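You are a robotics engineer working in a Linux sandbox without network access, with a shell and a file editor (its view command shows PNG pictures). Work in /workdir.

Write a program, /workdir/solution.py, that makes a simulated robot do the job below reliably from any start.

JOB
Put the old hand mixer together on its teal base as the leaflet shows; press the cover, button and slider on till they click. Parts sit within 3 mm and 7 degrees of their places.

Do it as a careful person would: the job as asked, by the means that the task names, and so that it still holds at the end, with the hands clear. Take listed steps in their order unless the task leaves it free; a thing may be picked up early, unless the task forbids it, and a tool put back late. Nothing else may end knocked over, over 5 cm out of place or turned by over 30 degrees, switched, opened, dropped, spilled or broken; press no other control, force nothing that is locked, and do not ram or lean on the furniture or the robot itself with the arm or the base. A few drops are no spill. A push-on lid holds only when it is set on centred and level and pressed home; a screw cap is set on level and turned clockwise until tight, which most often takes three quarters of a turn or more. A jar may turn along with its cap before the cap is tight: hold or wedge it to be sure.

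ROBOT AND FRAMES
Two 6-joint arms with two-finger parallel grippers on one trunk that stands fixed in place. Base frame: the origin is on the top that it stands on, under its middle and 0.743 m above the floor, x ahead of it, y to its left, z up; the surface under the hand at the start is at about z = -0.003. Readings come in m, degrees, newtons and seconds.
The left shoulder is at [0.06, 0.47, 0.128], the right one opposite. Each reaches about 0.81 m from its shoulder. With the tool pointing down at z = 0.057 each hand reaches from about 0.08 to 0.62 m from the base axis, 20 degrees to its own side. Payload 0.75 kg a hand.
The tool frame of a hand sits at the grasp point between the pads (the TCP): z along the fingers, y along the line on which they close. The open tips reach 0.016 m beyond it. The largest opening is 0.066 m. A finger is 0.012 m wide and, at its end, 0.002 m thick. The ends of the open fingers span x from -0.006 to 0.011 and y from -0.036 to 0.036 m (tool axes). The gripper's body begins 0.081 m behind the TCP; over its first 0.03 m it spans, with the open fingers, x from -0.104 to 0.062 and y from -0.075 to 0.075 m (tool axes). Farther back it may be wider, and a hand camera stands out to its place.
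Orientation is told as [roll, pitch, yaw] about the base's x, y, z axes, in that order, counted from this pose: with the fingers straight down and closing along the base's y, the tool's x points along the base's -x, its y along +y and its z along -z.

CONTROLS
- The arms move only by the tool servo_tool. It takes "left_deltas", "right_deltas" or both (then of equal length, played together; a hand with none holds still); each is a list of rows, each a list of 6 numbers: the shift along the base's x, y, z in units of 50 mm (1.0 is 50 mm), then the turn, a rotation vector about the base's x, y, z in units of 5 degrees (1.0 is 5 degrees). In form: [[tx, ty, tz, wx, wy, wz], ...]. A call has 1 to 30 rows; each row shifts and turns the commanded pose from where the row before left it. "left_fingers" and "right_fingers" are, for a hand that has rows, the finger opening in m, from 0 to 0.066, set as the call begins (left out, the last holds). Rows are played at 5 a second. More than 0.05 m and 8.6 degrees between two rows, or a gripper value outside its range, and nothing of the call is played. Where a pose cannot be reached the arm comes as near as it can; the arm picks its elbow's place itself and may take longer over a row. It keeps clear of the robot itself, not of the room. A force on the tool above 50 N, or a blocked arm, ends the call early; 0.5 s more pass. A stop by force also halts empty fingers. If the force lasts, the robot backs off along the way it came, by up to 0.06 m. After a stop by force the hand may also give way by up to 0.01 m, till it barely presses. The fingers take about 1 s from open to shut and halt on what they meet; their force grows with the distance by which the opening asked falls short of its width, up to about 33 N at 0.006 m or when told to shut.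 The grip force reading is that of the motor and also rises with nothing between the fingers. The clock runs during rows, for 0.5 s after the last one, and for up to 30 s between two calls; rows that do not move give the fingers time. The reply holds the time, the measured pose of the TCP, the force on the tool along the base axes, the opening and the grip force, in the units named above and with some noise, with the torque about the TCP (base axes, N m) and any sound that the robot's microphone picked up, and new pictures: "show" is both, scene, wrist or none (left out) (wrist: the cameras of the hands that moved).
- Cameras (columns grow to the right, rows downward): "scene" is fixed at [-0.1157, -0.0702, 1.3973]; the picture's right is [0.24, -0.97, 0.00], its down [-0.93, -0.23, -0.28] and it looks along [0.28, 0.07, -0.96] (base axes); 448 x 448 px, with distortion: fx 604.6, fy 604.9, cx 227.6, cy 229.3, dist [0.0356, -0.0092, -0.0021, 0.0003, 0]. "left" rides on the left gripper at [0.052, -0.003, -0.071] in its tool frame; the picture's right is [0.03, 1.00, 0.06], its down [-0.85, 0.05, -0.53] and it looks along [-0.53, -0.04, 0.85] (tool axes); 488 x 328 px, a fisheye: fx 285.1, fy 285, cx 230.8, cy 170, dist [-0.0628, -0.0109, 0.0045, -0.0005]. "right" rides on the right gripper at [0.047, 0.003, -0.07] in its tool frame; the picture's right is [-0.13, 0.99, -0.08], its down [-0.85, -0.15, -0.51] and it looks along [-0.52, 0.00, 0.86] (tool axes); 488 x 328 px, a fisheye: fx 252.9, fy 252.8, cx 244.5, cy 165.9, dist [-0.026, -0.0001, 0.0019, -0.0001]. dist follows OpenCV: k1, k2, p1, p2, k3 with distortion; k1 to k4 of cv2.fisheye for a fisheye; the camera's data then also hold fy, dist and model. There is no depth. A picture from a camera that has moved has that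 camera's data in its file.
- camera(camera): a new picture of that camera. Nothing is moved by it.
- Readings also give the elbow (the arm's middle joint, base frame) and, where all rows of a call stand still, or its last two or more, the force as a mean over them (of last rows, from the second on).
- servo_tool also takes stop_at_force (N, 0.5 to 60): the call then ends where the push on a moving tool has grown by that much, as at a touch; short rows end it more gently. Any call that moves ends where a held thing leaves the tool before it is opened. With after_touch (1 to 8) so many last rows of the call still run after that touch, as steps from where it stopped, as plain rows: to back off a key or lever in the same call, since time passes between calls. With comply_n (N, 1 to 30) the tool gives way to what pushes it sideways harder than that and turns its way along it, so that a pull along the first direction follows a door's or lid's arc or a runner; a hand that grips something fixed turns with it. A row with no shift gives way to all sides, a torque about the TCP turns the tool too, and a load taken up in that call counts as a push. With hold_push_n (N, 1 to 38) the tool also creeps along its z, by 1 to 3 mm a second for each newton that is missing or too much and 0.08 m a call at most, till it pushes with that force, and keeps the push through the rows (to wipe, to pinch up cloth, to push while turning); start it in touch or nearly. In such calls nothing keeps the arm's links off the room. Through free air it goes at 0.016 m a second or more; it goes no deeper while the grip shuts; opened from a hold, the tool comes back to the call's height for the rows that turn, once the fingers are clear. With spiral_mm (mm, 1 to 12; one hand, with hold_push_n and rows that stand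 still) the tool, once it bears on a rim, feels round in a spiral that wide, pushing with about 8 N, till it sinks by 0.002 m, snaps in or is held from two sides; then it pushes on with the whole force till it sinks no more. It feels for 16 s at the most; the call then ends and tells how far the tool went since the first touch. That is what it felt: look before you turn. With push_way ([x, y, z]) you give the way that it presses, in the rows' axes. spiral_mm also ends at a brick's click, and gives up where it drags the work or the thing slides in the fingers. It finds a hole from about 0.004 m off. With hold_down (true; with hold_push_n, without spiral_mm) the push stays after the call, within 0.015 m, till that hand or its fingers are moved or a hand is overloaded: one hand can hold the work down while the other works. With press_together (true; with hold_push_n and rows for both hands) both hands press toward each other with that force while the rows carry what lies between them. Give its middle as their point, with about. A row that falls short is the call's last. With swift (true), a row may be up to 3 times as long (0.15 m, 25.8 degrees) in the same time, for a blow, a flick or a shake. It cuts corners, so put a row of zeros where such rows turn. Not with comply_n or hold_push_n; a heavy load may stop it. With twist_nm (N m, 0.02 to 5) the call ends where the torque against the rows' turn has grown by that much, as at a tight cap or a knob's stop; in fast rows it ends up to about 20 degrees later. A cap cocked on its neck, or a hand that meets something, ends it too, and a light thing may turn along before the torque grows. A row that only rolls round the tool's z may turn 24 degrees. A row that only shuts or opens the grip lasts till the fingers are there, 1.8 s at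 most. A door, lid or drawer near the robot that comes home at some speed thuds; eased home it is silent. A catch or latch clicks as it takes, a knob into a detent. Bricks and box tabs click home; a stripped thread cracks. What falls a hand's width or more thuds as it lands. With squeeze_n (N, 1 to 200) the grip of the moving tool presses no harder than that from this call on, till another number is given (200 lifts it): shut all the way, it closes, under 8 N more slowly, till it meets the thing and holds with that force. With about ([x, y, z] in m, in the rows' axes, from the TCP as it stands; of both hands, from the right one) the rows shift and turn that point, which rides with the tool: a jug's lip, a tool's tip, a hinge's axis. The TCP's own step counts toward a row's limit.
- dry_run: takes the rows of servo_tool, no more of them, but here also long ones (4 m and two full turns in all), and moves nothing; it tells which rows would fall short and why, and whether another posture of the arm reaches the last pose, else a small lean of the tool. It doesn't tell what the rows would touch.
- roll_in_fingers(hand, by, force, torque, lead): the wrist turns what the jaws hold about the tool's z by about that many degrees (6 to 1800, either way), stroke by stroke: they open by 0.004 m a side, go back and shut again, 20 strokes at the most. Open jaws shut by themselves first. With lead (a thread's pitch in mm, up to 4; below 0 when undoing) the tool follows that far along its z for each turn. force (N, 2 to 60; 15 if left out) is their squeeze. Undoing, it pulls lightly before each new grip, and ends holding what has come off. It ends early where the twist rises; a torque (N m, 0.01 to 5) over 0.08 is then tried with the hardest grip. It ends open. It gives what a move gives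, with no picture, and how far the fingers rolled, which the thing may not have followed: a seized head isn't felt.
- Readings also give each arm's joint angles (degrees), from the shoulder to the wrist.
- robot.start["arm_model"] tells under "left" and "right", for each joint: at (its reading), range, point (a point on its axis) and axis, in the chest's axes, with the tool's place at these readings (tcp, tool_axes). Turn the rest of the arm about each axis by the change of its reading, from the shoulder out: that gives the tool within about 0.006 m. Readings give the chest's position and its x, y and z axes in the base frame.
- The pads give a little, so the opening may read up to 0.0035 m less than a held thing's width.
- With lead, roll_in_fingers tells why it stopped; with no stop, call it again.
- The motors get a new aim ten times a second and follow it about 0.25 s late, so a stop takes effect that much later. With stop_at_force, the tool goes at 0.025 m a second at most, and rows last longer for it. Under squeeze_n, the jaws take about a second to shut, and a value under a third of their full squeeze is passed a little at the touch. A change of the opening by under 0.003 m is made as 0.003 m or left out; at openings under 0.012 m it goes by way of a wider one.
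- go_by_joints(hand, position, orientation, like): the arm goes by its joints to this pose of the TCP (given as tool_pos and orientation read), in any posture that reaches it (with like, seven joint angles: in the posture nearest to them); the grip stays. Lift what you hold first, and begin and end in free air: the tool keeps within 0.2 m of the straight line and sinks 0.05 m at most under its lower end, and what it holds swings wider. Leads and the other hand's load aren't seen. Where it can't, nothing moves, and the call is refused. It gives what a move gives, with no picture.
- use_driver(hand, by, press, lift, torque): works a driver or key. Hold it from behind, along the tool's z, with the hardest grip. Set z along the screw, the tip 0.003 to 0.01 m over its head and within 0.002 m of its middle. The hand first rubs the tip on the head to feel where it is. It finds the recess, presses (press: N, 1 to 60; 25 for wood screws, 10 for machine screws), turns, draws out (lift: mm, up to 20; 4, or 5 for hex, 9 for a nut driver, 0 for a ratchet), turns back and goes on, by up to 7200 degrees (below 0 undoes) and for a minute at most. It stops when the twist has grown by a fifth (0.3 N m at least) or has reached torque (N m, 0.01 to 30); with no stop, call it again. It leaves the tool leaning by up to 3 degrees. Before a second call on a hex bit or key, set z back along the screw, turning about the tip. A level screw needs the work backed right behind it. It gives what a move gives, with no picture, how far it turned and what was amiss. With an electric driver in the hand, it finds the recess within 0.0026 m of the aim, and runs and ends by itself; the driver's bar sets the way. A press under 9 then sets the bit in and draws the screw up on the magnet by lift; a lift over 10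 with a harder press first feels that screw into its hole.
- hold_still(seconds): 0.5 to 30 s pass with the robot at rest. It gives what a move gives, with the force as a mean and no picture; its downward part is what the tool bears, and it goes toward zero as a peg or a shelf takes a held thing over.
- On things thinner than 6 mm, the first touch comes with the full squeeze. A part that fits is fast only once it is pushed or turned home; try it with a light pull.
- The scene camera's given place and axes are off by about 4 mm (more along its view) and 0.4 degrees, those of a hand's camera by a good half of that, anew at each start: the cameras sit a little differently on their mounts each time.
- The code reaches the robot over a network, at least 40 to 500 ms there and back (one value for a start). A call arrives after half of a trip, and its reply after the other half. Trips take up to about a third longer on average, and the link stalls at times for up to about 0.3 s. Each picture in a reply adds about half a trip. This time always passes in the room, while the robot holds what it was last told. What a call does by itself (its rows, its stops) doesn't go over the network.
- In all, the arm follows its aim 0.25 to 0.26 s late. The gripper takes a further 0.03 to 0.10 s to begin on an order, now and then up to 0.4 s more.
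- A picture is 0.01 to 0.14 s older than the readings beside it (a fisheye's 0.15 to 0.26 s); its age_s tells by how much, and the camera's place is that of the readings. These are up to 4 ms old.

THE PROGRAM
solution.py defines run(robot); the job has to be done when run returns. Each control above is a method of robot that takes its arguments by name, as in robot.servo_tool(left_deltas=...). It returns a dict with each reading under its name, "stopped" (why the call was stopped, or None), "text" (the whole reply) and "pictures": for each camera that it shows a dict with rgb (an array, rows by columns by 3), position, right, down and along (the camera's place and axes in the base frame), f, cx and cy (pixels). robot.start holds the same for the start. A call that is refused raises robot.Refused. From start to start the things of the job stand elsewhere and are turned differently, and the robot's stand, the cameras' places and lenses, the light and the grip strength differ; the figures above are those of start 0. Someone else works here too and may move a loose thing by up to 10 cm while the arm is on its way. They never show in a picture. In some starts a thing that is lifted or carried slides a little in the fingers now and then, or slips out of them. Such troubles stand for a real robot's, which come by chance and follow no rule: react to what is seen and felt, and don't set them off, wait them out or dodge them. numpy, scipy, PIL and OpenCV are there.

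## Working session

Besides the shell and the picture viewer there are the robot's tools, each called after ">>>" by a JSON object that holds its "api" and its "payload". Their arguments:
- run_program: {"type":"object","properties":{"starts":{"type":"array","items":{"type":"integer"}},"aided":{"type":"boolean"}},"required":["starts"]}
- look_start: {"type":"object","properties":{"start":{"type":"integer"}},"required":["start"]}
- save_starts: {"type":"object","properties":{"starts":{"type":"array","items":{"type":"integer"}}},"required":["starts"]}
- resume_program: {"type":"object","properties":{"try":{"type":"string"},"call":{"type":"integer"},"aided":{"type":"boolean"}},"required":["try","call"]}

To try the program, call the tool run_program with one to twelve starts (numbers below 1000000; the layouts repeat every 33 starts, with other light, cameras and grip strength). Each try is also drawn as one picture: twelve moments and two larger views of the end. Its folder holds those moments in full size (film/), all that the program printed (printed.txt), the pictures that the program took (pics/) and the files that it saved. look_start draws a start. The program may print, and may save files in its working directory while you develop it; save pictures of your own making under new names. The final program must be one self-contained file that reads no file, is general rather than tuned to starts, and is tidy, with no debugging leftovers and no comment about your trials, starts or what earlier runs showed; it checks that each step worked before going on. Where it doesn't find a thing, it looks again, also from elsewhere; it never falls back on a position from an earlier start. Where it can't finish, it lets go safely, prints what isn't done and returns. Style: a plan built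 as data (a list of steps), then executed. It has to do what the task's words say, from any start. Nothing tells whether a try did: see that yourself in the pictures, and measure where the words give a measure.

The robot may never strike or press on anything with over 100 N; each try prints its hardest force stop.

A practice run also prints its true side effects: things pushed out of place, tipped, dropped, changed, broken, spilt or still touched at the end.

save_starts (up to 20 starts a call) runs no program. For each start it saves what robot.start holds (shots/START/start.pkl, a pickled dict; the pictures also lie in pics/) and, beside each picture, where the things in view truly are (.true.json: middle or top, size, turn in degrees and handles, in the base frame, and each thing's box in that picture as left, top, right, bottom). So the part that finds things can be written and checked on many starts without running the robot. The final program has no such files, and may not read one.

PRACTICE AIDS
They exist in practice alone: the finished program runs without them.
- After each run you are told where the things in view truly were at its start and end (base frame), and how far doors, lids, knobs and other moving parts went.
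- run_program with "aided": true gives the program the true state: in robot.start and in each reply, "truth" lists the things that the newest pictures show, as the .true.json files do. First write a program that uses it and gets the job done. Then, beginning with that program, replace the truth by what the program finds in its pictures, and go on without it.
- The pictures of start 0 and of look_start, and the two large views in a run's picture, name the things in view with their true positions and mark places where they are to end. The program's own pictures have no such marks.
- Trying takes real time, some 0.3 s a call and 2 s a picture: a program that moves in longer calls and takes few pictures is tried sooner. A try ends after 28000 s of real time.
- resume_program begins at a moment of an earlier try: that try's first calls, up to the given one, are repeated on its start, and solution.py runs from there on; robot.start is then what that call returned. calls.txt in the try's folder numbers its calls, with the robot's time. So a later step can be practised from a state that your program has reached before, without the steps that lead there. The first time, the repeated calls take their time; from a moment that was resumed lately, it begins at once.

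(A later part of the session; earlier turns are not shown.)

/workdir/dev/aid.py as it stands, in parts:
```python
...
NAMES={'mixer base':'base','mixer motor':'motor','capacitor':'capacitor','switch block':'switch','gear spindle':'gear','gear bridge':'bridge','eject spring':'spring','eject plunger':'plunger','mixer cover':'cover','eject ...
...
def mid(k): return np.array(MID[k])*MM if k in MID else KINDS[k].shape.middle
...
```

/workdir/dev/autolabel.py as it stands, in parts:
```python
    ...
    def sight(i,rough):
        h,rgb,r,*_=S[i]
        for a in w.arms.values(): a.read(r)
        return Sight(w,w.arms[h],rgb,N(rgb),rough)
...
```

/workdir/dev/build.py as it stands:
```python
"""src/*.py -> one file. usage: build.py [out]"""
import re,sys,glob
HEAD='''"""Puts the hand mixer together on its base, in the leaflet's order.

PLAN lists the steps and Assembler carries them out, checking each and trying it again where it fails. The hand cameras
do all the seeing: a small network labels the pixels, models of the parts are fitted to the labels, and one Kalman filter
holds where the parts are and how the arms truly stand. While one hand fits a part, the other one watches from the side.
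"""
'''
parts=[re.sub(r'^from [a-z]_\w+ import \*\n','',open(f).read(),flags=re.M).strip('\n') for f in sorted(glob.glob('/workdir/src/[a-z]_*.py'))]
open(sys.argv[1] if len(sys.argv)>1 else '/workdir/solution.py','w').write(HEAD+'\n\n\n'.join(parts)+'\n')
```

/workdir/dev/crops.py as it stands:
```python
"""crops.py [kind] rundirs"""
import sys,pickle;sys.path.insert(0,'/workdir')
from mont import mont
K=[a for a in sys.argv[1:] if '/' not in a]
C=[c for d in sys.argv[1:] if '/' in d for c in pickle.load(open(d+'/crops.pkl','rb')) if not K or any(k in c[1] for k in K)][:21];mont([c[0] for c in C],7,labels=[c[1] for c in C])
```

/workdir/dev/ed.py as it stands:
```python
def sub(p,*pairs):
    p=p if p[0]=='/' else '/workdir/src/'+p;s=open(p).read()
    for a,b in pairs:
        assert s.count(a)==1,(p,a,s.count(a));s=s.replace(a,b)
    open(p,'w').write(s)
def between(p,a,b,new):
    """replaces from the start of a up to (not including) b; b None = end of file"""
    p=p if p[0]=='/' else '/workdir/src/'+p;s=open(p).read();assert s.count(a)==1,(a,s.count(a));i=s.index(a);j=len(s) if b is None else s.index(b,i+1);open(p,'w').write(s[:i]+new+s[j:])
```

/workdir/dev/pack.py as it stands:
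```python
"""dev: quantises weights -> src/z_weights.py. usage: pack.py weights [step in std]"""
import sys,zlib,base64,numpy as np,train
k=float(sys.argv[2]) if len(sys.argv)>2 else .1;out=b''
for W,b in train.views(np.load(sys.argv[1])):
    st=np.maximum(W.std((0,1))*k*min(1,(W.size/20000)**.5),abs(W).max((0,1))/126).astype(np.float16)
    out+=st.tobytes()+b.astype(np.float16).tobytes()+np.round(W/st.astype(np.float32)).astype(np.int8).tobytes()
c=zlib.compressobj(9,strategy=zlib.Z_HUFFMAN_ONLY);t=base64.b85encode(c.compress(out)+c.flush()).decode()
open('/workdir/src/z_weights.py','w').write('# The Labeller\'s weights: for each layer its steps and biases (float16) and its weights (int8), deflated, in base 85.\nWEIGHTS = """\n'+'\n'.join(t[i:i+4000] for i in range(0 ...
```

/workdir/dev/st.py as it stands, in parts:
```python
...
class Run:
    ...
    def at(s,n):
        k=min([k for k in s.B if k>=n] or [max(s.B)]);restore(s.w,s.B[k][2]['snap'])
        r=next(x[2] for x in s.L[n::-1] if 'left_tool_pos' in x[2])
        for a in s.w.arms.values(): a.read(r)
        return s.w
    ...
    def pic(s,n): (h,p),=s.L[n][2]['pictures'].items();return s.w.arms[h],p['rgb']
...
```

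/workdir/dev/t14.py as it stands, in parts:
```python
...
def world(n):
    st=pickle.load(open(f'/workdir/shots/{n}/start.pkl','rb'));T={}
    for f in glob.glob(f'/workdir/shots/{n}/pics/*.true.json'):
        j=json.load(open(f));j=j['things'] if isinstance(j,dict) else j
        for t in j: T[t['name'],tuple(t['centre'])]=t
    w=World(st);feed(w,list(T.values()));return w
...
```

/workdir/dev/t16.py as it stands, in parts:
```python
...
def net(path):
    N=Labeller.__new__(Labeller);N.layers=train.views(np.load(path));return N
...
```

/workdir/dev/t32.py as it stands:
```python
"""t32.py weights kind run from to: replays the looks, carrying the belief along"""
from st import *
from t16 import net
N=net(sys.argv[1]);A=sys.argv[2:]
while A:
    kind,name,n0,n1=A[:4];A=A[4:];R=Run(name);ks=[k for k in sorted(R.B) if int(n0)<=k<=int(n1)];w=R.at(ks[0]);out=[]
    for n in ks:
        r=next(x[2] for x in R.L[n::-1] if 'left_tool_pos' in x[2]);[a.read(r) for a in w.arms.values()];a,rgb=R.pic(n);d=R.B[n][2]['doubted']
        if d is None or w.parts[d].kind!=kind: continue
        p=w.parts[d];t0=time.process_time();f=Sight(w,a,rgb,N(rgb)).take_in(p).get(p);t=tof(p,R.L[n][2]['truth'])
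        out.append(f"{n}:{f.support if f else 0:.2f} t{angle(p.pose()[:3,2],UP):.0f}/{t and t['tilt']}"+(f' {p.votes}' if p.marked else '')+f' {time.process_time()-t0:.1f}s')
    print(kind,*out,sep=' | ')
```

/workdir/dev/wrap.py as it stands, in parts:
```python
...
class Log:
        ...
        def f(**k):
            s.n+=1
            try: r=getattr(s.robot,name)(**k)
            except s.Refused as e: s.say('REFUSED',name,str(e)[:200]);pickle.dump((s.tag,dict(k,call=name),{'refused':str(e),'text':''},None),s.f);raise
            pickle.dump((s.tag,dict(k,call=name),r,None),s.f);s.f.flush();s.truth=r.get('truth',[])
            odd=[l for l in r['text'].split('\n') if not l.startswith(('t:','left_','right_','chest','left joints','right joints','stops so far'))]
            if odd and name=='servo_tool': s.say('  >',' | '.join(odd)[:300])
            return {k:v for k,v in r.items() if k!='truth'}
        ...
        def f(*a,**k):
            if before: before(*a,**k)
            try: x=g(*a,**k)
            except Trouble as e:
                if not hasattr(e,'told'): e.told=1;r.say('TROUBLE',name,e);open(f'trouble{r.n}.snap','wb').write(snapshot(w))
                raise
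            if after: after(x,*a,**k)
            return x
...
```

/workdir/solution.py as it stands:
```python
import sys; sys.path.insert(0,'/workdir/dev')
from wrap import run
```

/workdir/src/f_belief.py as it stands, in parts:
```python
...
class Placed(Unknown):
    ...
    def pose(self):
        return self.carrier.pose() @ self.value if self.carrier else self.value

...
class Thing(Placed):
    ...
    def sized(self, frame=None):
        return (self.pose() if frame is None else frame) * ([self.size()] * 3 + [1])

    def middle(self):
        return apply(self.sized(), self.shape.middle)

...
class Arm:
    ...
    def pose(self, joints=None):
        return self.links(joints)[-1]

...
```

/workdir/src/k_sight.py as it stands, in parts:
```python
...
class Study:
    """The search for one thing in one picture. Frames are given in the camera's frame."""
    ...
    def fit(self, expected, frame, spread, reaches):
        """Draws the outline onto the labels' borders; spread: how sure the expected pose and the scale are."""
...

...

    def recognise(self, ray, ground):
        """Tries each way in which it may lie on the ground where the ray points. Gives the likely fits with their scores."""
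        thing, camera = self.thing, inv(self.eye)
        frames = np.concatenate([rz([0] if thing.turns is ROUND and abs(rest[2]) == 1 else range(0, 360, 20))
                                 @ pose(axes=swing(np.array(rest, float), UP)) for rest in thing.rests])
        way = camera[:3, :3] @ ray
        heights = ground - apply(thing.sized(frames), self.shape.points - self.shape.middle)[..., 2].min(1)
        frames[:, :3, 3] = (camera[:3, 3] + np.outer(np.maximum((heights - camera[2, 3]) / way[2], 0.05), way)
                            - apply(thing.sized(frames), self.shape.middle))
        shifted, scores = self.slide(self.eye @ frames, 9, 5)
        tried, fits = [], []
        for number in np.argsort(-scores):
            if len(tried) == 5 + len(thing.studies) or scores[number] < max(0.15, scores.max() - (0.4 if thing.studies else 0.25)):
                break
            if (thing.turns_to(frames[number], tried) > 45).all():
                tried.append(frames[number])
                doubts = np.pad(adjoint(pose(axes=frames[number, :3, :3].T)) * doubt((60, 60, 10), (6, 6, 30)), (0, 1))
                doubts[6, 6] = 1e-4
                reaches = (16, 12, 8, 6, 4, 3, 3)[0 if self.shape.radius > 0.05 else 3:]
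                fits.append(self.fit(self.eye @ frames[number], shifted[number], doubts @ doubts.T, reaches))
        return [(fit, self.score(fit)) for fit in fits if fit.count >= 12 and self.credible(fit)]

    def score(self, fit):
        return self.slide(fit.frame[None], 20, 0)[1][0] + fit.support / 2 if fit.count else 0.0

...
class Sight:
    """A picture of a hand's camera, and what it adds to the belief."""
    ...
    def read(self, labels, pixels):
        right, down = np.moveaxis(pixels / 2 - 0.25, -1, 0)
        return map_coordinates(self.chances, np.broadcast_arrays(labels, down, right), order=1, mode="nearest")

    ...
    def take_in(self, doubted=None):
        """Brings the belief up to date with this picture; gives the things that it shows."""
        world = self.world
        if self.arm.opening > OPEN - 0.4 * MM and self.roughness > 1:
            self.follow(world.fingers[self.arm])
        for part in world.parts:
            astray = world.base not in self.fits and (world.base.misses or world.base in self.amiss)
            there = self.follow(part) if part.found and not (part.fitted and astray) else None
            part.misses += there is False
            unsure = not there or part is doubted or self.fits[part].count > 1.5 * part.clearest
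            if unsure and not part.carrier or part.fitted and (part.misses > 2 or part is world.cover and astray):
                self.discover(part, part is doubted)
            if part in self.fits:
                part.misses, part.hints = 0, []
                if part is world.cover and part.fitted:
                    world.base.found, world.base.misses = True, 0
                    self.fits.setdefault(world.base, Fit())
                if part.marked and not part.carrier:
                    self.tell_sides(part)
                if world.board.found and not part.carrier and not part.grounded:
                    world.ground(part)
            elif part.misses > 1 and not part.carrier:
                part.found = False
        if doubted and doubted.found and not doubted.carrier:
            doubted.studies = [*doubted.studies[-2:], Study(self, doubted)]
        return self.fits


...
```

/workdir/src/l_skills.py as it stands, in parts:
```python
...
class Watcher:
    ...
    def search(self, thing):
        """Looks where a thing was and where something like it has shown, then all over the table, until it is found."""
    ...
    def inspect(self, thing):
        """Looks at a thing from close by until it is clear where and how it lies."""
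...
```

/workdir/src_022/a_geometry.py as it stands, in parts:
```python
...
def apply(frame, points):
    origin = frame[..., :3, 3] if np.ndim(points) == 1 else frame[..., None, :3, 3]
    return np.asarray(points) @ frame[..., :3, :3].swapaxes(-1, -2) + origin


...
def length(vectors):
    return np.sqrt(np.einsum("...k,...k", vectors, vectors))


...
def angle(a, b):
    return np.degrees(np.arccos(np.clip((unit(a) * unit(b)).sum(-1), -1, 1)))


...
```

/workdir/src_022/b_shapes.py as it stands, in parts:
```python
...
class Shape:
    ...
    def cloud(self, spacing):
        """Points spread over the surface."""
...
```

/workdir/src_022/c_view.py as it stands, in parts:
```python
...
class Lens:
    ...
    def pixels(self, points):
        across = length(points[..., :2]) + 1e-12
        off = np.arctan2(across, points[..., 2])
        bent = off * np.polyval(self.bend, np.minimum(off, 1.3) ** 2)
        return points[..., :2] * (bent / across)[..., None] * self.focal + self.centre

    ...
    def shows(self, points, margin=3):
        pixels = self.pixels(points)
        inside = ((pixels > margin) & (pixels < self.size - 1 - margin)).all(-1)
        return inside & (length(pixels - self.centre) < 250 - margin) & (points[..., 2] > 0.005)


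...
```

View /workdir/v/a.png

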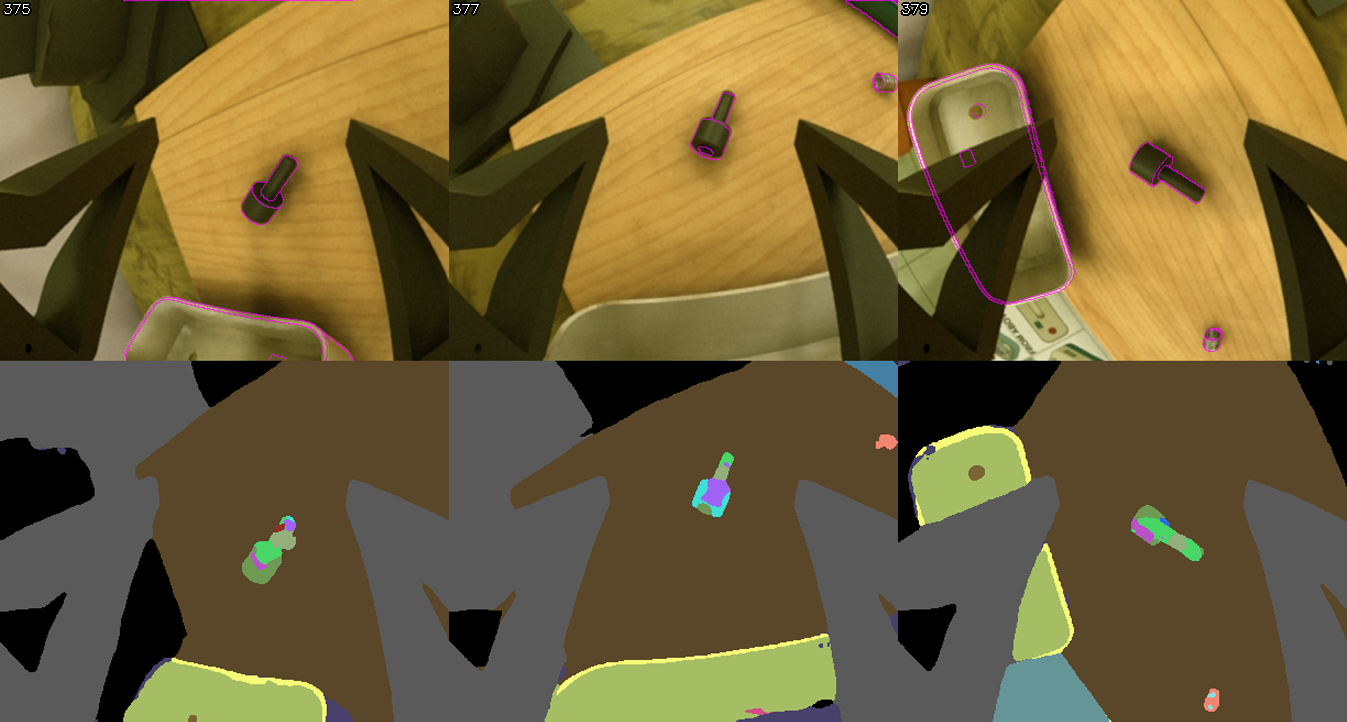

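```bash
cd /workdir/dev; pgrep -f train.py | wc -l; tail -1 /tmp/train7.txt; python3 - <<'E'
from ed import *
sub('k_sight.py',('''    def recognise(self''','''    def credible(self, fit):
        """Whether a fit may overrule what is known: it is the clearest so far, or most of the thing shows, not far from there."""
        spots = apply(self.thing.sized(fit.frame), self.shape.cloud(self.shape.radius / 5))
        shown = self.lens.shows(spots) & (self.sight.read(ROBOT, self.lens.pixels(spots)) < 0.3)
        near = length(spots.mean(0) - apply(self.eye, self.thing.middle())) < 0.14
        return not self.thing.found or fit.count > 1.2 * self.thing.clearest or near and shown.mean() > 0.6

    def recognise(self'''),
('for fit in fits if fit.count >= 12]','for fit in fits if fit.count >= 12 and self.credible(fit)]'))
E
cat > t34.py <<'E'
"""t34.py prefix: jumps of the belief that the truth doesn't bear out"""
from st import *
for d in sorted(glob.glob(f'../runs/{sys.argv[1]}*')):
    R=Run(d[8:]);bad={};out=[]
    for n in sorted(R.B):
        T=[t for x in R.L[:n+1] for t in x[2].get('truth',[])][::-1]
        for i,(k,found,P,held) in enumerate(R.B[n][3]):
            if k=='gear' or not found: continue
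            t=next((t for t in T if NAMES.get(t['name'])==k),None)
            if not t: continue
            e=length(apply(P,mid(k)*.96)-t['centre'])/MM;a=abs(angle(P[:3,2],UP)-t['tilt']);a=min(a,abs(180-a)) if k=='spring' else a;b=e>15 or a>25 and k in('cover','motor','base','switch')
            if b and not bad.get(i): out.append(f'{n}:{k[:4]} {e:.0f}mm {a:.0f}d')
            if not b and bad.get(i): out.append(f'({k[:2]} ok {n})')
            bad[i]=b
    print(d[-3:],*out[:14])
E
python3 t34.py 023; python3 t34.py 022
```

```text
3
3000 [0.75  0.446] 447
300 157:cove 27mm 13d (co ok 164) 375:swit 45mm 77d (sw ok 390)
302 110:spri 40mm 90d 137:plun 22mm 0d 145:base 57mm 6d (pl ok 145) (ba ok 184) (sp ok 194) 257:spri 23mm 0d (sp ok 265) 491:swit 33mm 10d (sw ok 583)
304 81:slid 15mm 24d (sl ok 84) 248:plun 19mm 29d (pl ok 252) 267:capa 15mm 90d (ca ok 273) 446:swit 17mm 13d (sw ok 448)
316 120:base 50mm 6d 120:capa 18mm 90d (ca ok 126) 129:swit 74mm 180d (sw ok 142) (ba ok 146) 311:plun 56mm 0d 338:cove 764mm 41d (pl ok 350) (co ok 383) 417:plun 18mm 0d (pl ok 421) 497:swit 15mm 14d (sw ok 504)
319 51:swit 56mm 90d (sw ok 103) 156:spri 40mm 90d (sp ok 163) 250:spri 26mm 0d (sp ok 268) 313:plun 15mm 23d 404:spri 34mm 0d (sp ok 415)
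321 30:swit 25mm 100d 30:spri 575mm 4d (sp ok 44) 61:base 86mm 0d 64:spri 15mm 0d (sp ok 67) (sw ok 97) (ba ok 170) 245:plun 90mm 13d (pl ok 250) 455:swit 43mm 0d 461:slid 21mm 1d (sl ok 465) (sw ok 470)
322 64:capa 16mm 180d (ca ok 79) 102:swit 24mm 90d 125:capa 16mm 90d 125:spri 30mm 0d (sw ok 128) (ca ok 128) 190:butt 17mm 0d (bu ok 192) (sp ok 235) 243:cove 47mm 44d (co ok 309) 380:capa 20mm 0d (ca ok 387)
324 258:cove 43mm 103d (co ok 266) 445:capa 55mm 180d (ca ok 448) 746:swit 38mm 0d (sw ok 755)
326 330:swit 16mm 15d (sw ok 336) 353:swit 45mm 6d (sw ok 381)
329 130:plun 646mm 0d (pl ok 174) 390:plun 17mm 12d (pl ok 406) 505:swit 41mm 72d (sw ok 509) 568:swit 21mm 0d (sw ok 571) 580:swit 40mm 0d (sw ok 586)
233 53:cove 57mm 26d (co ok 342)
236 366:cove 19mm 25d (co ok 372)
238
240 47:swit 50mm 0d (sw ok 89)
249
253 31:cove 71mm 162d (co ok 303) 310:cove 74mm 150d (co ok 400)
255 30:plun 18mm 0d (pl ok 56) 122:cove 49mm 121d (co ok 344) 438:cove 82mm 42d (co ok 441)
256 55:cove 63mm 1d (co ok 225) 334:cove 65mm 132d (co ok 446)
260 302:spri 17mm 0d (sp ok 321)
263 242:butt 400mm 90d (bu ok 287) 307:brid 16mm 0d (br ok 311)
```

```bash
cd /workdir/dev; grep -c credible ../src/k_sight.py; cat > t35.py <<'E'
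"""t35.py weights prefix...: replays the looks at which a right belief jumped to a wrong one"""
from st import *
from t16 import net
N=net(sys.argv[1]);total=0
def wrong(k,P,t):
    e=length(apply(P,mid(k)*.96)-t['centre'])/MM;a=abs(angle(P[:3,2],UP)-t['tilt']);return (e>15 or a>25 and k in('cover','motor','base','switch')) and f'{e:.0f}mm {a:.0f}d'
for d in sorted(x for p in sys.argv[2:] for x in glob.glob(f'../runs/{p}*')):
    R=Run(d[8:]);ks=sorted(R.B)
    for m,n in zip(ks,ks[1:]):
        T=[t for x in R.L[:n+1] for t in x[2].get('truth',[])][::-1]
        for i,(k,found,P,held) in enumerate(R.B[n][3]):
            t=next((t for t in T if NAMES.get(t['name'])==k),None)
            if k=='gear' or not found or not t or not wrong(k,P,t) or wrong(k,R.B[m][3][i][2],t): continue
            total+=1;w=R.at(n);a,rgb=R.pic(n);db=R.B[n][2]['doubted'];p=w.parts[i];was=p.found,p.clearest,p.misses
            for q in w.parts: q.studies=[]
            X=Sight(w,a,rgb,N(rgb));f=X.take_in(None if db is None else w.parts[db]).get(p)
            if wrong(k,p.pose(),t): print(d[-3:],n,k,wrong(k,p.pose(),t),'was',*was,'amiss' if p in X.amiss else '','doubted' if db==i else '',f and f'{f.count}/{f.support:.2f} score {Study(X,p).score(f):.2f}','tilt',t['tilt'])
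print(total)
E
python3 t35.py ../data/w5.npy 022 023
```

```text
2
236 366 cover 19mm 25d was True 287 0   120/0.70 score 1.21 tilt 121
240 47 switch 75mm 90d was True 76 0 amiss  19/0.75 score 0.93 tilt 0
253 310 cover 64mm 150d was True 21 0 amiss  27/0.71 score 0.97 tilt 162
256 55 cover 56mm 2d was True 218 0   73/0.57 score 1.00 tilt 139
263 307 bridge 16mm 2d was False 121 2   78/0.61 score 0.76 tilt 90
302 257 spring 23mm 0d was True 26 0 amiss doubted 22/0.85 score 0.90 tilt 90
316 120 base 53mm 6d was True 332 1   66/0.69 score 0.99 tilt 0
316 120 capacitor 16mm 90d was True 75 0   34/0.77 score 1.02 tilt 0
316 311 plunger 44mm 0d was True 54 0 amiss  29/0.63 score 0.87 tilt 0
319 51 switch 65mm 90d was True 76 0 amiss  21/0.75 score 0.85 tilt 0
322 64 capacitor 16mm 180d was True 14 0   None tilt 0
324 445 capacitor 56mm 180d was True 56 0   12/0.93 score 0.98 tilt 0
326 353 switch 45mm 0d was True 108 0  doubted 69/0.64 score 0.95 tilt 90
329 580 switch 40mm 0d was True 25 0 amiss  36/0.80 score 0.96 tilt 90
45
```

```bash
cd /workdir/dev && python3 - <<'E'
from ed import *
sub('k_sight.py',('''it is the clearest so far, or most of the thing shows, not far from there."""''','''it is the clearest so far, or fairly clear, whole and not far off."""'''),
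('''        return not self.thing.found or fit.count > 1.2 * self.thing.clearest or near and shown.mean() > 0.6
''','''        return not self.thing.found or fit.count > (0.4 if near and shown.mean() > 0.6 else 1.2) * self.thing.clearest
'''))
sub('l_skills.py',('''        for part in world.parts:
            self.search(part)
''','''        for part in world.parts:
            self.search(part)
        with contextlib.suppress(Trouble):
            self.inspect(world.cover)
'''))
E
python3 crops.py plun capa ../runs/023_start3[012][0269]; sleep 500; tail -1 /tmp/train7.txt
```

```text
16000 [0.53  0.305] 2315
```

View /workdir/v/a.png

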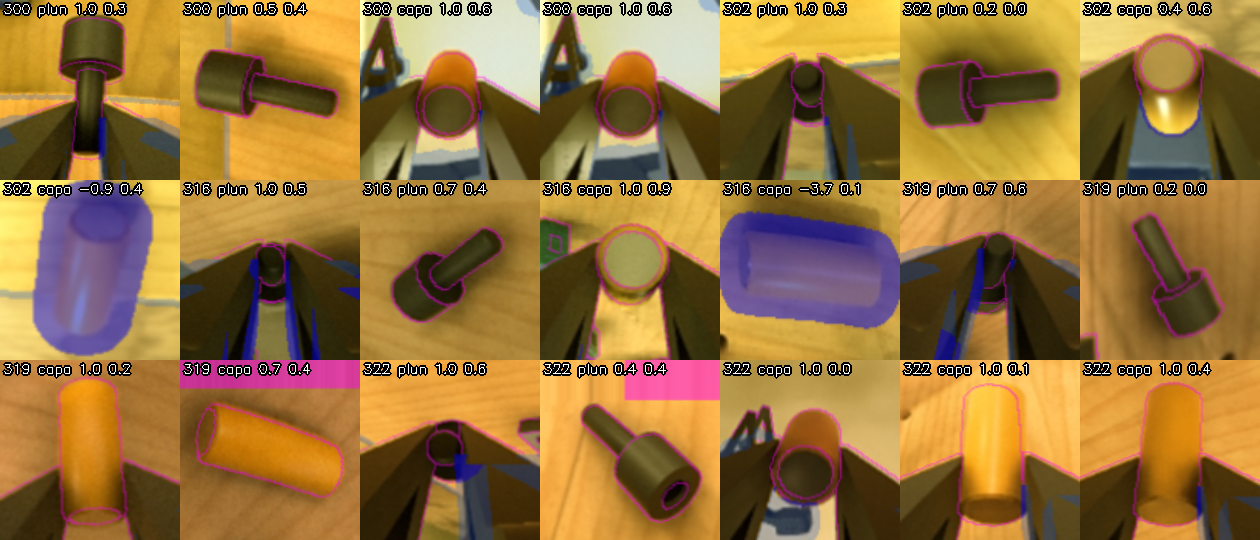

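```bash
cd /workdir/dev && python3 pack.py ../data/w7.npy && python3 t32.py ../data/w7.npy button 022_start255 571 580 gear 022_start256 137 149 bridge 022_start263 311 317 && cd .. && rm -rf src_024 && cp -r src src_024 && python3 dev/build.py && python3 -c "import solution; print(len(solution.PLAN))" && wc solution.py
```

```text
203058
button | 571:0.69 t13/87 [ 0. -1.] 0.1s | 573:0.73 t90/87 [ 0. -0.] 0.2s | 578:0.69 t90/87 [-0.  -0.6] 0.2s | 580:0.94 t90/87 [ 2.  -0.6] 0.4s
gear | 137:0.70 t121/56 0.2s | 139:0.60 t121/56 0.2s | 147:0.37 t119/56 0.4s | 149:0.69 t124/56 0.6s
bridge | 311:0.67 t90/90 0.2s | 313:0.56 t90/90 0.1s | 315:0.61 t90/90 0.2s | 317:0.00 t90/90 0.3s
16
  2250  14467 325689 solution.py
```

>>> {"api": "run_program", "payload": {"starts": [334,338,340,343,344,345,349,351,360,335]}}

```text
start 334: the program ran to its end; ended at 1250 s after 638 calls; force stops 0; side effects: none; picture: runs/024_start334/film.png
truly, at the start (base frame, m): mixer base middle [0.2, 0.021, 0.029], turned 135.0 degrees; mixer motor middle [0.462, 0.094, 0.032], turned -174.0 degrees; capacitor middle [0.232, 0.357, 0.032], turned -45.0 degrees; switch block middle [0.344, 0.355, 0.057], turned 115.0 degrees; gear spindle middle [0.132, 0.317, 0.009], turned -69.0 degrees; gear spindle middle [0.267, 0.279, 0.021], turned -15.0 degrees; gear bridge middle [0.35, -0.313, 0.03], turned 171.0 degrees; eject spring middle [0.238, -0.237, 0.021], turned 47.0 degrees; eject plunger middle [0.238, -0.174, 0.033], turned 171.0 degrees; mixer cover middle [0.452, -0.186, 0.043], turned 24.0 degrees; eject button middle [0.24, -0.309, 0.021], turned -13.0 degrees; speed slider middle [0.311, 0.16, 0.021], turned -63.0 degrees; pine work board middle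 [0.356, 0.022, 0.005], turned -84.0 degrees; mixer leaflet middle [0.635, 0.049, 0.129], turned -84.0 degrees
truly, at the end (base frame, m): mixer base middle [0.263, -0.01, 0.029], turned -81.0 degrees; mixer cover middle [0.263, -0.01, 0.091], turned -81.0 degrees; eject button middle [0.254, 0.048, 0.105], turned 175.0 degrees; speed slider middle [0.279, 0.019, 0.101], turned 99.0 degrees; lid middle [0.623, 0.595, 0.135], turned -40.0 degrees; pine work board middle [0.356, 0.022, 0.005], turned -84.0 degrees; canister middle [0.623, 0.595, 0.062], turned -40.0 degrees; pot of basil middle [0.683, -0.441, 0.121], turned 116.0 degrees
fit cover: the fingers have no proper hold of the cover
The mixer is together.

start 338: the program ran to its end; ended at 1390 s after 683 calls; force stops 0; side effects: none; picture: runs/024_start338/film.png
truly, at the start (base frame, m): mixer base middle [0.372, 0.061, 0.025], turned 136.0 degrees; mixer motor middle [0.43, 0.353, 0.028], turned 100.0 degrees; capacitor middle [0.372, -0.05, 0.028], turned 123.0 degrees; switch block middle [0.363, 0.41, 0.053], turned 56.0 degrees; gear spindle middle [0.158, 0.055, 0.006], turned -53.0 degrees; gear spindle middle [0.146, 0.246, 0.006], turned 127.0 degrees; gear bridge middle [0.271, -0.303, 0.026], turned 82.0 degrees; eject spring middle [0.491, -0.086, 0.017], turned 56.0 degrees; eject plunger middle [0.244, -0.217, 0.029], turned -57.0 degrees; mixer cover middle [0.364, -0.197, 0.039], turned -97.0 degrees; eject button middle [0.285, -0.16, 0.018], turned 123.0 degrees; speed slider middle [0.306, 0.23, 0.017], turned -1.0 degrees; pine work board middle [0.358, 0.064, 0.002], turned -86.0 degrees; mixer leaflet middle [0.628, 0.097, 0.126], turned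 -85.0 degrees
truly, at the end (base frame, m): mixer base middle [0.281, 0.017, 0.025], turned 92.0 degrees; mixer motor middle [0.281, 0.013, 0.032], turned 92.0 degrees; eject plunger middle [0.284, -0.04, 0.083], turned -114.0 degrees; mixer cover middle [0.281, 0.017, 0.086], turned 92.0 degrees; eject button middle [0.284, -0.04, 0.099], turned 6.0 degrees; speed slider middle [0.262, -0.009, 0.096], turned -88.0 degrees; lid middle [0.569, 0.6, 0.136], turned -108.0 degrees; pine work board middle [0.359, 0.064, 0.002], turned -86.0 degrees; canister middle [0.569, 0.6, 0.06], turned -108.0 degrees; pot of basil middle [0.677, -0.42, 0.118], turned 114.0 degrees
The mixer is together.

start 340: the program ran to its end; ended at 1239 s after 524 calls; force stops 0; side effects: none; picture: runs/024_start340/film.png
truly, at the start (base frame, m): mixer base middle [0.252, -0.035, 0.023], turned -102.0 degrees; mixer motor middle [0.41, -0.042, 0.025], turned -77.0 degrees; capacitor middle [0.148, 0.197, 0.025], turned 124.0 degrees; switch block middle [0.337, 0.29, 0.05], turned 41.0 degrees; gear spindle middle [0.226, 0.174, 0.015], turned 137.0 degrees; gear spindle middle [0.303, 0.435, 0.011], turned 32.0 degrees; gear bridge middle [0.223, -0.26, 0.023], turned -54.0 degrees; eject spring middle [0.155, 0.013, 0.015], turned -42.0 degrees; eject plunger middle [0.402, -0.183, 0.026], turned -142.0 degrees; mixer cover middle [0.364, -0.424, 0.024], turned 31.0 degrees; eject button middle [0.172, -0.176, 0.015], turned 77.0 degrees; speed slider middle [0.205, 0.076, 0.015], turned -177.0 degrees; pine work board middle [0.288, -0.02, -0.001], turned -90.0 degrees; mixer leaflet middle [0.6, 0.051, 0.123], turned -95.0 degrees
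truly, at the end (base frame, m): mixer base middle [0.252, -0.036, 0.023], turned -101.0 degrees; mixer cover middle [0.252, -0.036, 0.082], turned -101.0 degrees; eject button middle [0.264, 0.021, 0.096], turned -23.0 degrees; speed slider middle [0.276, -0.015, 0.092], turned 78.0 degrees; lid middle [0.597, 0.597, 0.129], turned -29.0 degrees; pine work board middle [0.288, -0.02, -0.001], turned -90.0 degrees; canister middle [0.597, 0.597, 0.056], turned -29.0 degrees; pot of basil middle [0.668, -0.432, 0.116], turned 113.0 degrees
The mixer is together.

start 343: the program ran to its end; ended at 972 s after 552 calls; force stops 0; side effects: none; picture: runs/024_start343/film.png
truly, at the start (base frame, m): mixer base middle [0.258, -0.062, 0.032], turned 146.0 degrees; mixer motor middle [0.379, 0.156, 0.035], turned -55.0 degrees; capacitor middle [0.228, 0.353, 0.035], turned -60.0 degrees; switch block middle [0.308, 0.328, 0.061], turned -152.0 degrees; gear spindle middle [0.229, 0.177, 0.024], turned 89.0 degrees; gear spindle middle [0.226, 0.242, 0.024], turned -82.0 degrees; gear bridge middle [0.169, -0.272, 0.033], turned -144.0 degrees; eject spring middle [0.241, -0.258, 0.024], turned 75.0 degrees; eject plunger middle [0.334, -0.363, 0.036], turned -83.0 degrees; mixer cover middle [0.375, -0.229, 0.069], turned 80.0 degrees; eject button middle [0.453, -0.267, 0.025], turned 122.0 degrees; speed slider middle [0.347, 0.316, 0.024], turned 124.0 degrees; pine work board middle [0.304, -0.023, 0.008], turned -87.0 degrees; mixer leaflet middle [0.596, -0.036, 0.132], turned -90.0 degrees
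truly, at the end (base frame, m): mixer base middle [0.251, -0.01, 0.032], turned -170.0 degrees; switch block middle [0.28, -0.025, 0.065], turned -170.0 degrees; eject plunger middle [0.309, 0.001, 0.093], turned 29.0 degrees; mixer cover middle [0.251, -0.01, 0.095], turned -170.0 degrees; eject button middle [0.309, 0.001, 0.109], turned 134.0 degrees; speed slider middle [0.28, -0.025, 0.105], turned -170.0 degrees; lid middle [0.581, 0.511, 0.137], turned -113.0 degrees; canister middle [0.581, 0.511, 0.064], turned -113.0 degrees; pot of basil middle [0.594, -0.528, 0.124], turned 110.0 degrees; pine work board middle [0.304, -0.023, 0.008], turned -87.0 degrees
The mixer is together.

start 344: the program ran to its end; ended at 1225 s after 552 calls; force stops 0; side effects: none; picture: runs/024_start344/film.png
truly, at the start (base frame, m): mixer base middle [0.22, -0.078, 0.031], turned -154.0 degrees; mixer motor middle [0.4, 0.167, 0.034], turned -151.0 degrees; capacitor middle [0.27, -0.174, 0.033], turned -117.0 degrees; switch block middle [0.316, 0.319, 0.058], turned -62.0 degrees; gear spindle middle [0.127, 0.028, 0.011], turned -123.0 degrees; gear spindle middle [0.252, 0.232, 0.022], turned -77.0 degrees; gear bridge middle [0.29, -0.334, 0.031], turned -11.0 degrees; eject spring middle [0.229, -0.207, 0.022], turned -24.0 degrees; eject plunger middle [0.385, -0.395, 0.034], turned 47.0 degrees; mixer cover middle [0.407, -0.268, 0.066], turned 52.0 degrees; eject button middle [0.207, -0.291, 0.023], turned -92.0 degrees; speed slider middle [0.245, 0.364, 0.005], turned -12.0 degrees; pine work board middle [0.332, -0.025, 0.007], turned -86.0 degrees; mixer leaflet middle [0.599, 0.019, 0.131], turned -85.0 degrees; pot of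 basil middle [0.645, -0.497, 0.123], turned 114.0 degrees
truly, at the end (base frame, m): mixer base middle [0.296, 0.018, 0.031], turned 8.0 degrees; mixer cover middle [0.296, 0.018, 0.092], turned 8.0 degrees; eject button middle [0.238, 0.009, 0.105], turned 29.0 degrees; speed slider middle [0.268, 0.034, 0.102], turned 8.0 degrees; lid middle [0.56, 0.534, 0.132], turned -108.0 degrees; canister middle [0.56, 0.534, 0.061], turned -108.0 degrees; pine work board middle [0.332, -0.025, 0.007], turned -86.0 degrees; pot of basil middle [0.645, -0.497, 0.123], turned 114.0 degrees
The mixer is together.

start 345: the program ran to its end; ended at 1179 s after 575 calls; force stops 0; side effects: none; picture: runs/024_start345/film.png
truly, at the start (base frame, m): mixer base middle [0.175, 0.043, 0.023], turned -110.0 degrees; mixer motor middle [0.437, 0.122, 0.029], turned -64.0 degrees; capacitor middle [0.222, 0.219, 0.028], turned -95.0 degrees; switch block middle [0.388, 0.349, 0.053], turned 43.0 degrees; gear spindle middle [0.29, 0.211, 0.017], turned -166.0 degrees; gear spindle middle [0.296, 0.274, 0.017], turned 93.0 degrees; gear bridge middle [0.332, -0.298, 0.026], turned 69.0 degrees; eject spring middle [0.174, -0.189, 0.017], turned -66.0 degrees; eject plunger middle [0.27, -0.031, 0.029], turned 156.0 degrees; mixer cover middle [0.317, -0.187, 0.039], turned -67.0 degrees; eject button middle [0.269, -0.309, 0.018], turned 127.0 degrees; speed slider middle [0.328, 0.076, 0.017], turned -166.0 degrees; pine work board middle [0.333, 0.005, 0.002], turned -96.0 degrees; mixer leaflet middle [0.631, 0.034, 0.125], turned -91.0 degrees
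truly, at the end (base frame, m): mixer base middle [0.315, 0.012, 0.026], turned -34.0 degrees; eject plunger middle [0.266, 0.045, 0.085], turned -163.0 degrees; mixer cover middle [0.315, 0.012, 0.087], turned -34.0 degrees; eject button middle [0.266, 0.045, 0.101], turned -82.0 degrees; speed slider middle [0.305, 0.044, 0.097], turned -34.0 degrees; lid middle [0.674, 0.467, 0.135], turned -81.0 degrees; pot of basil middle [0.65, -0.506, 0.118], turned 109.0 degrees; pine work board middle [0.333, 0.005, 0.002], turned -96.0 degrees; canister middle [0.674, 0.467, 0.06], turned -81.0 degrees
The mixer is together.

start 349: the program ran to its end; ended at 1476 s after 683 calls; force stops 0; side effects: none; picture: runs/024_start349/film.png
truly, at the start (base frame, m): mixer base middle [0.235, -0.108, 0.03], turned 10.0 degrees; mixer motor middle [0.432, -0.025, 0.033], turned 104.0 degrees; capacitor middle [0.365, 0.029, 0.033], turned 48.0 degrees; switch block middle [0.406, 0.245, 0.058], turned -14.0 degrees; gear spindle middle [0.394, 0.347, 0.01], turned -3.0 degrees; gear spindle middle [0.284, 0.362, 0.01], turned 177.0 degrees; gear bridge middle [0.297, -0.009, 0.031], turned 175.0 degrees; eject spring middle [0.214, -0.462, 0.004], turned -6.0 degrees; eject plunger middle [0.358, -0.109, 0.034], turned 57.0 degrees; mixer cover middle [0.398, -0.398, 0.044], turned 90.0 degrees; eject button middle [0.407, -0.247, 0.023], turned 62.0 degrees; speed slider middle [0.306, 0.1, 0.022], turned -125.0 degrees; pine work board middle [0.348, -0.074, 0.006], turned -94.0 degrees; mixer leaflet middle [0.621, -0.097, 0.13], turned -94.0 degrees
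truly, at the end (base frame, m): mixer base middle [0.236, -0.107, 0.03], turned 10.0 degrees; switch block middle [0.207, -0.091, 0.062], turned 10.0 degrees; eject plunger middle [0.178, -0.116, 0.09], turned 61.0 degrees; mixer cover middle [0.236, -0.107, 0.092], turned 10.0 degrees; eject button middle [0.178, -0.116, 0.106], turned -135.0 degrees; speed slider middle [0.207, -0.091, 0.102], turned -170.0 degrees; pine work board middle [0.348, -0.073, 0.006], turned -94.0 degrees; pot of basil middle [0.586, -0.588, 0.122], turned 106.0 degrees; lid middle [0.673, 0.404, 0.135], turned -105.0 degrees; canister middle [0.673, 0.404, 0.062], turned -105.0 degrees
fit gear: the gear is not where it was
fit gear: the left arm was held up on its way
fit gear: the fingers have no proper hold of the gear
fit spring: the fingers don't get round the spring
fit spring: the fingers don't get round the spring
The mixer is together.

start 351: the program ran to its end; ended at 1299 s after 680 calls; force stops 0; side effects: none; picture: runs/024_start351/film.png
truly, at the start (base frame, m): mixer base middle [0.202, 0.001, 0.031], turned -89.0 degrees; mixer motor middle [0.371, 0.2, 0.034], turned -118.0 degrees; capacitor middle [0.335, -0.214, 0.033], turned -172.0 degrees; switch block middle [0.324, 0.366, 0.059], turned -118.0 degrees; gear spindle middle [0.25, 0.218, 0.023], turned -156.0 degrees; gear spindle middle [0.131, 0.205, 0.011], turned -95.0 degrees; gear bridge middle [0.315, 0.025, 0.031], turned 116.0 degrees; eject spring middle [0.318, -0.239, 0.023], turned 170.0 degrees; eject plunger middle [0.201, 0.273, 0.034], turned -176.0 degrees; mixer cover middle [0.291, -0.387, 0.037], turned 27.0 degrees; eject button middle [0.217, -0.183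, 0.023], turned -9.0 degrees; speed slider middle [0.37, 0.303, 0.023], turned 63.0 degrees; pine work board middle [0.324, 0.02, 0.007], turned -87.0 degrees; mixer leaflet middle [0.596, 0.031, 0.131], turned -88.0 degrees
truly, at the end (base frame, m): mixer base middle [0.226, -0.002, 0.031], turned 95.0 degrees; mixer cover middle [0.226, -0.002, 0.093], turned 95.0 degrees; eject button middle [0.231, -0.061, 0.107], turned -144.0 degrees; speed slider middle [0.208, -0.03, 0.103], turned 95.0 degrees; pot of basil middle [0.619, -0.475, 0.123], turned 112.0 degrees; pine work board middle [0.324, 0.02, 0.007], turned -87.0 degrees
fit gear: the fingers have no proper hold of the gear
fit gear: the gear is not where it was
The mixer is together.

start 360: the program ran to its end; ended at 1752 s after 927 calls; force stops 0; side effects: none; picture: runs/024_start360/film.png
truly, at the start (base frame, m): mixer base middle [0.354, 0.121, 0.029], turned 13.0 degrees; mixer motor middle [0.465, 0.283, 0.032], turned -145.0 degrees; capacitor middle [0.207, 0.19, 0.032], turned 27.0 degrees; switch block middle [0.39, 0.321, 0.058], turned -109.0 degrees; gear spindle middle [0.273, 0.407, 0.01], turned -179.0 degrees; gear spindle middle [0.155, 0.127, 0.009], turned 89.0 degrees; gear bridge middle [0.234, -0.026, 0.03], turned -108.0 degrees; eject spring middle [0.251, -0.392, 0.021], turned 58.0 degrees; eject plunger middle [0.488, -0.256, 0.033], turned -134.0 degrees; mixer cover middle [0.343, -0.285, 0.044], turned -8.0 degrees; eject button middle [0.265, -0.144, 0.022], turned -101.0 degrees; speed slider middle [0.309, 0.321, 0.021], turned 176.0 degrees; pine work board middle [0.351, -0.02, 0.005], turned -90.0 degrees; mixer leaflet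 middle [0.63, -0.019, 0.129], turned -90.0 degrees
truly, at the end (base frame, m): mixer base middle [0.323, 0.014, 0.029], turned -10.0 degrees; switch block middle [0.302, 0.039, 0.062], turned 170.0 degrees; eject plunger middle [0.265, 0.025, 0.089], turned -106.0 degrees; mixer cover middle [0.323, 0.014, 0.092], turned -10.0 degrees; eject button middle [0.265, 0.025, 0.106], turned -108.0 degrees; speed slider middle [0.302, 0.039, 0.102], turned -9.0 degrees; lid middle [0.636, 0.473, 0.129], turned -93.0 degrees; canister middle [0.636, 0.473, 0.059], turned -93.0 degrees; pot of basil middle [0.632, -0.511, 0.121], turned 110.0 degrees; pine work board middle [0.351, -0.02, 0.005], turned -90.0 degrees
fit capacitor: the left arm was held up on its way
fit gear: the fingers have no proper hold of the gear
fit gear: the fingers have no proper hold of the gear
fit gear: the fingers have no proper hold of the gear
fit gear: the gear doesn't go into its seat
The mixer is together.

start 335: the program ran to its end; ended at 1324 s after 600 calls; force stops 0; side effects: none; picture: runs/024_start335/film.png
truly, at the start (base frame, m): mixer base middle [0.272, 0.158, 0.025], turned 166.0 degrees; mixer motor middle [0.472, -0.02, 0.028], turned 162.0 degrees; capacitor middle [0.208, -0.035, 0.028], turned -59.0 degrees; switch block middle [0.369, 0.311, 0.053], turned 120.0 degrees; gear spindle middle [0.248, 0.41, 0.006], turned -177.0 degrees; gear spindle middle [0.287, 0.251, 0.017], turned 108.0 degrees; gear bridge middle [0.466, -0.254, 0.026], turned -168.0 degrees; eject spring middle [0.246, 0.031, 0.017], turned -41.0 degrees; eject plunger middle [0.297, -0.368, 0.029], turned -171.0 degrees; mixer cover middle [0.265, -0.243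, 0.039], turned -67.0 degrees; eject button middle [0.359, -0.369, 0.018], turned -23.0 degrees; speed slider middle [0.181, 0.326, 0.0], turned 75.0 degrees; pine work board middle [0.348, -0.014, 0.001], turned -91.0 degrees; mixer leaflet middle [0.636, 0.019, 0.125], turned -88.0 degrees; lid middle [0.634, 0.481, 0.128], turned -139.0 degrees; canister middle [0.634, 0.481, 0.056], turned -139.0 degrees
truly, at the end (base frame, m): mixer base middle [0.316, 0.002, 0.025], turned 35.0 degrees; mixer cover middle [0.316, 0.002, 0.087], turned 35.0 degrees; eject button middle [0.268, -0.031, 0.101], turned -59.0 degrees; speed slider middle [0.284, 0.005, 0.097], turned 35.0 degrees; canister middle [0.634, 0.481, 0.056], turned -139.0 degrees; pot of basil middle [0.643, -0.482, 0.118], turned 110.0 degrees; pine work board middle [0.348, -0.014, 0.001], turned -91.0 degrees
fit slider: the slider is not where it was
The mixer is together.
```

View /workdir/runs/024_start360/film.png

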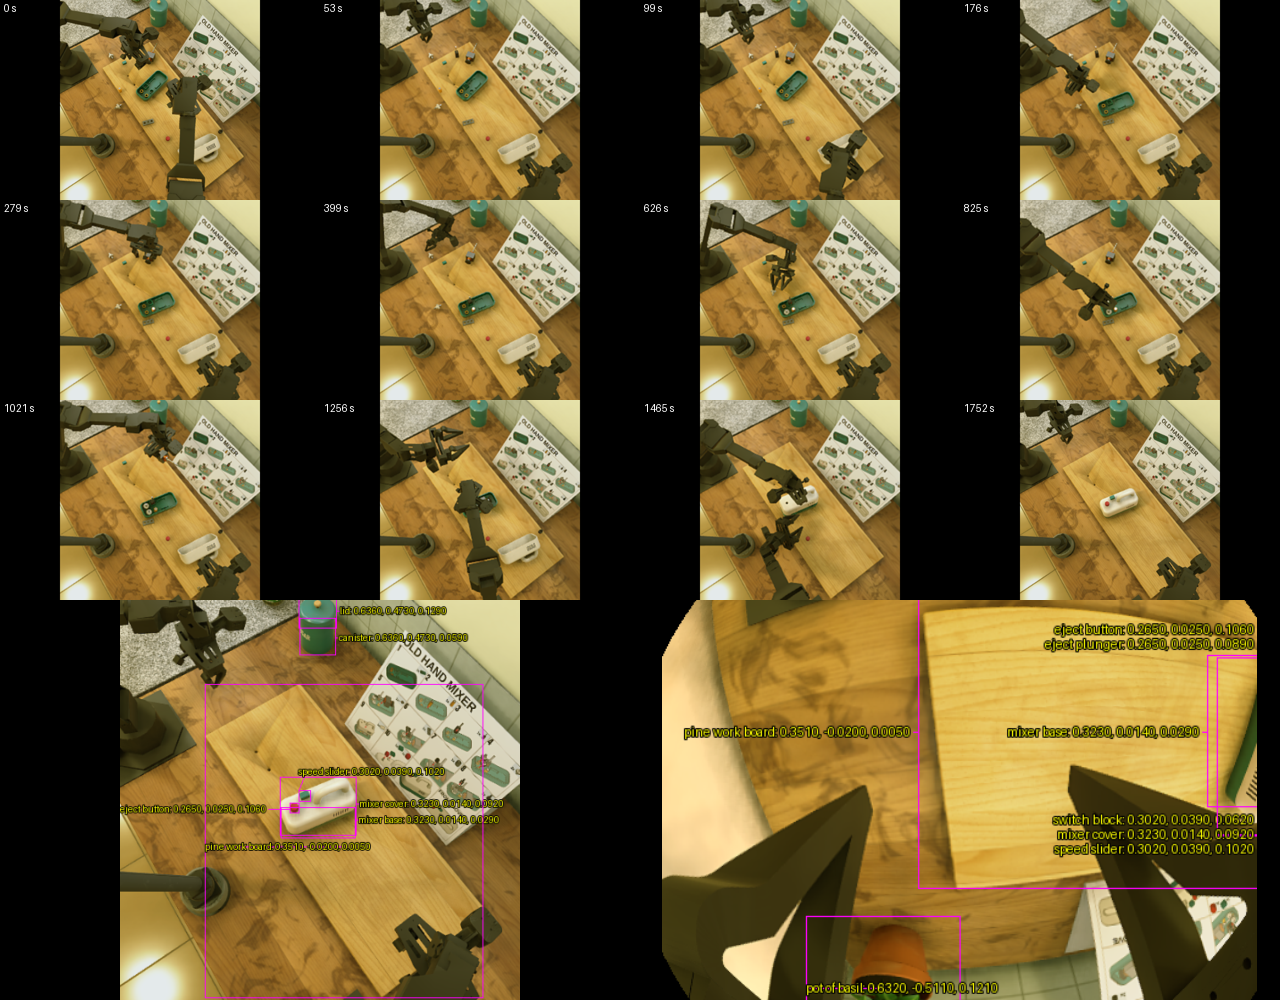

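```bash
cd /workdir && cp solution.py solution_024.py; ls runs/024_start360 runs/024_start360/pics | head -12; sed -n '100,102p' runs/024_start360/calls.txt | cut -c1-250; grep -i "stop\|reach\|thud\|left the" runs/024*/calls.txt | cut -c6-260 | head
```

```text
runs/024_start360:
calls.txt
film
film.png
pics
printed.txt
solution.py

runs/024_start360/pics:
000_left.json
000_left.png
000_right.json
100 185.9 s servo_tool
101 186.9 s servo_tool
102 189.4 s servo_tool
```

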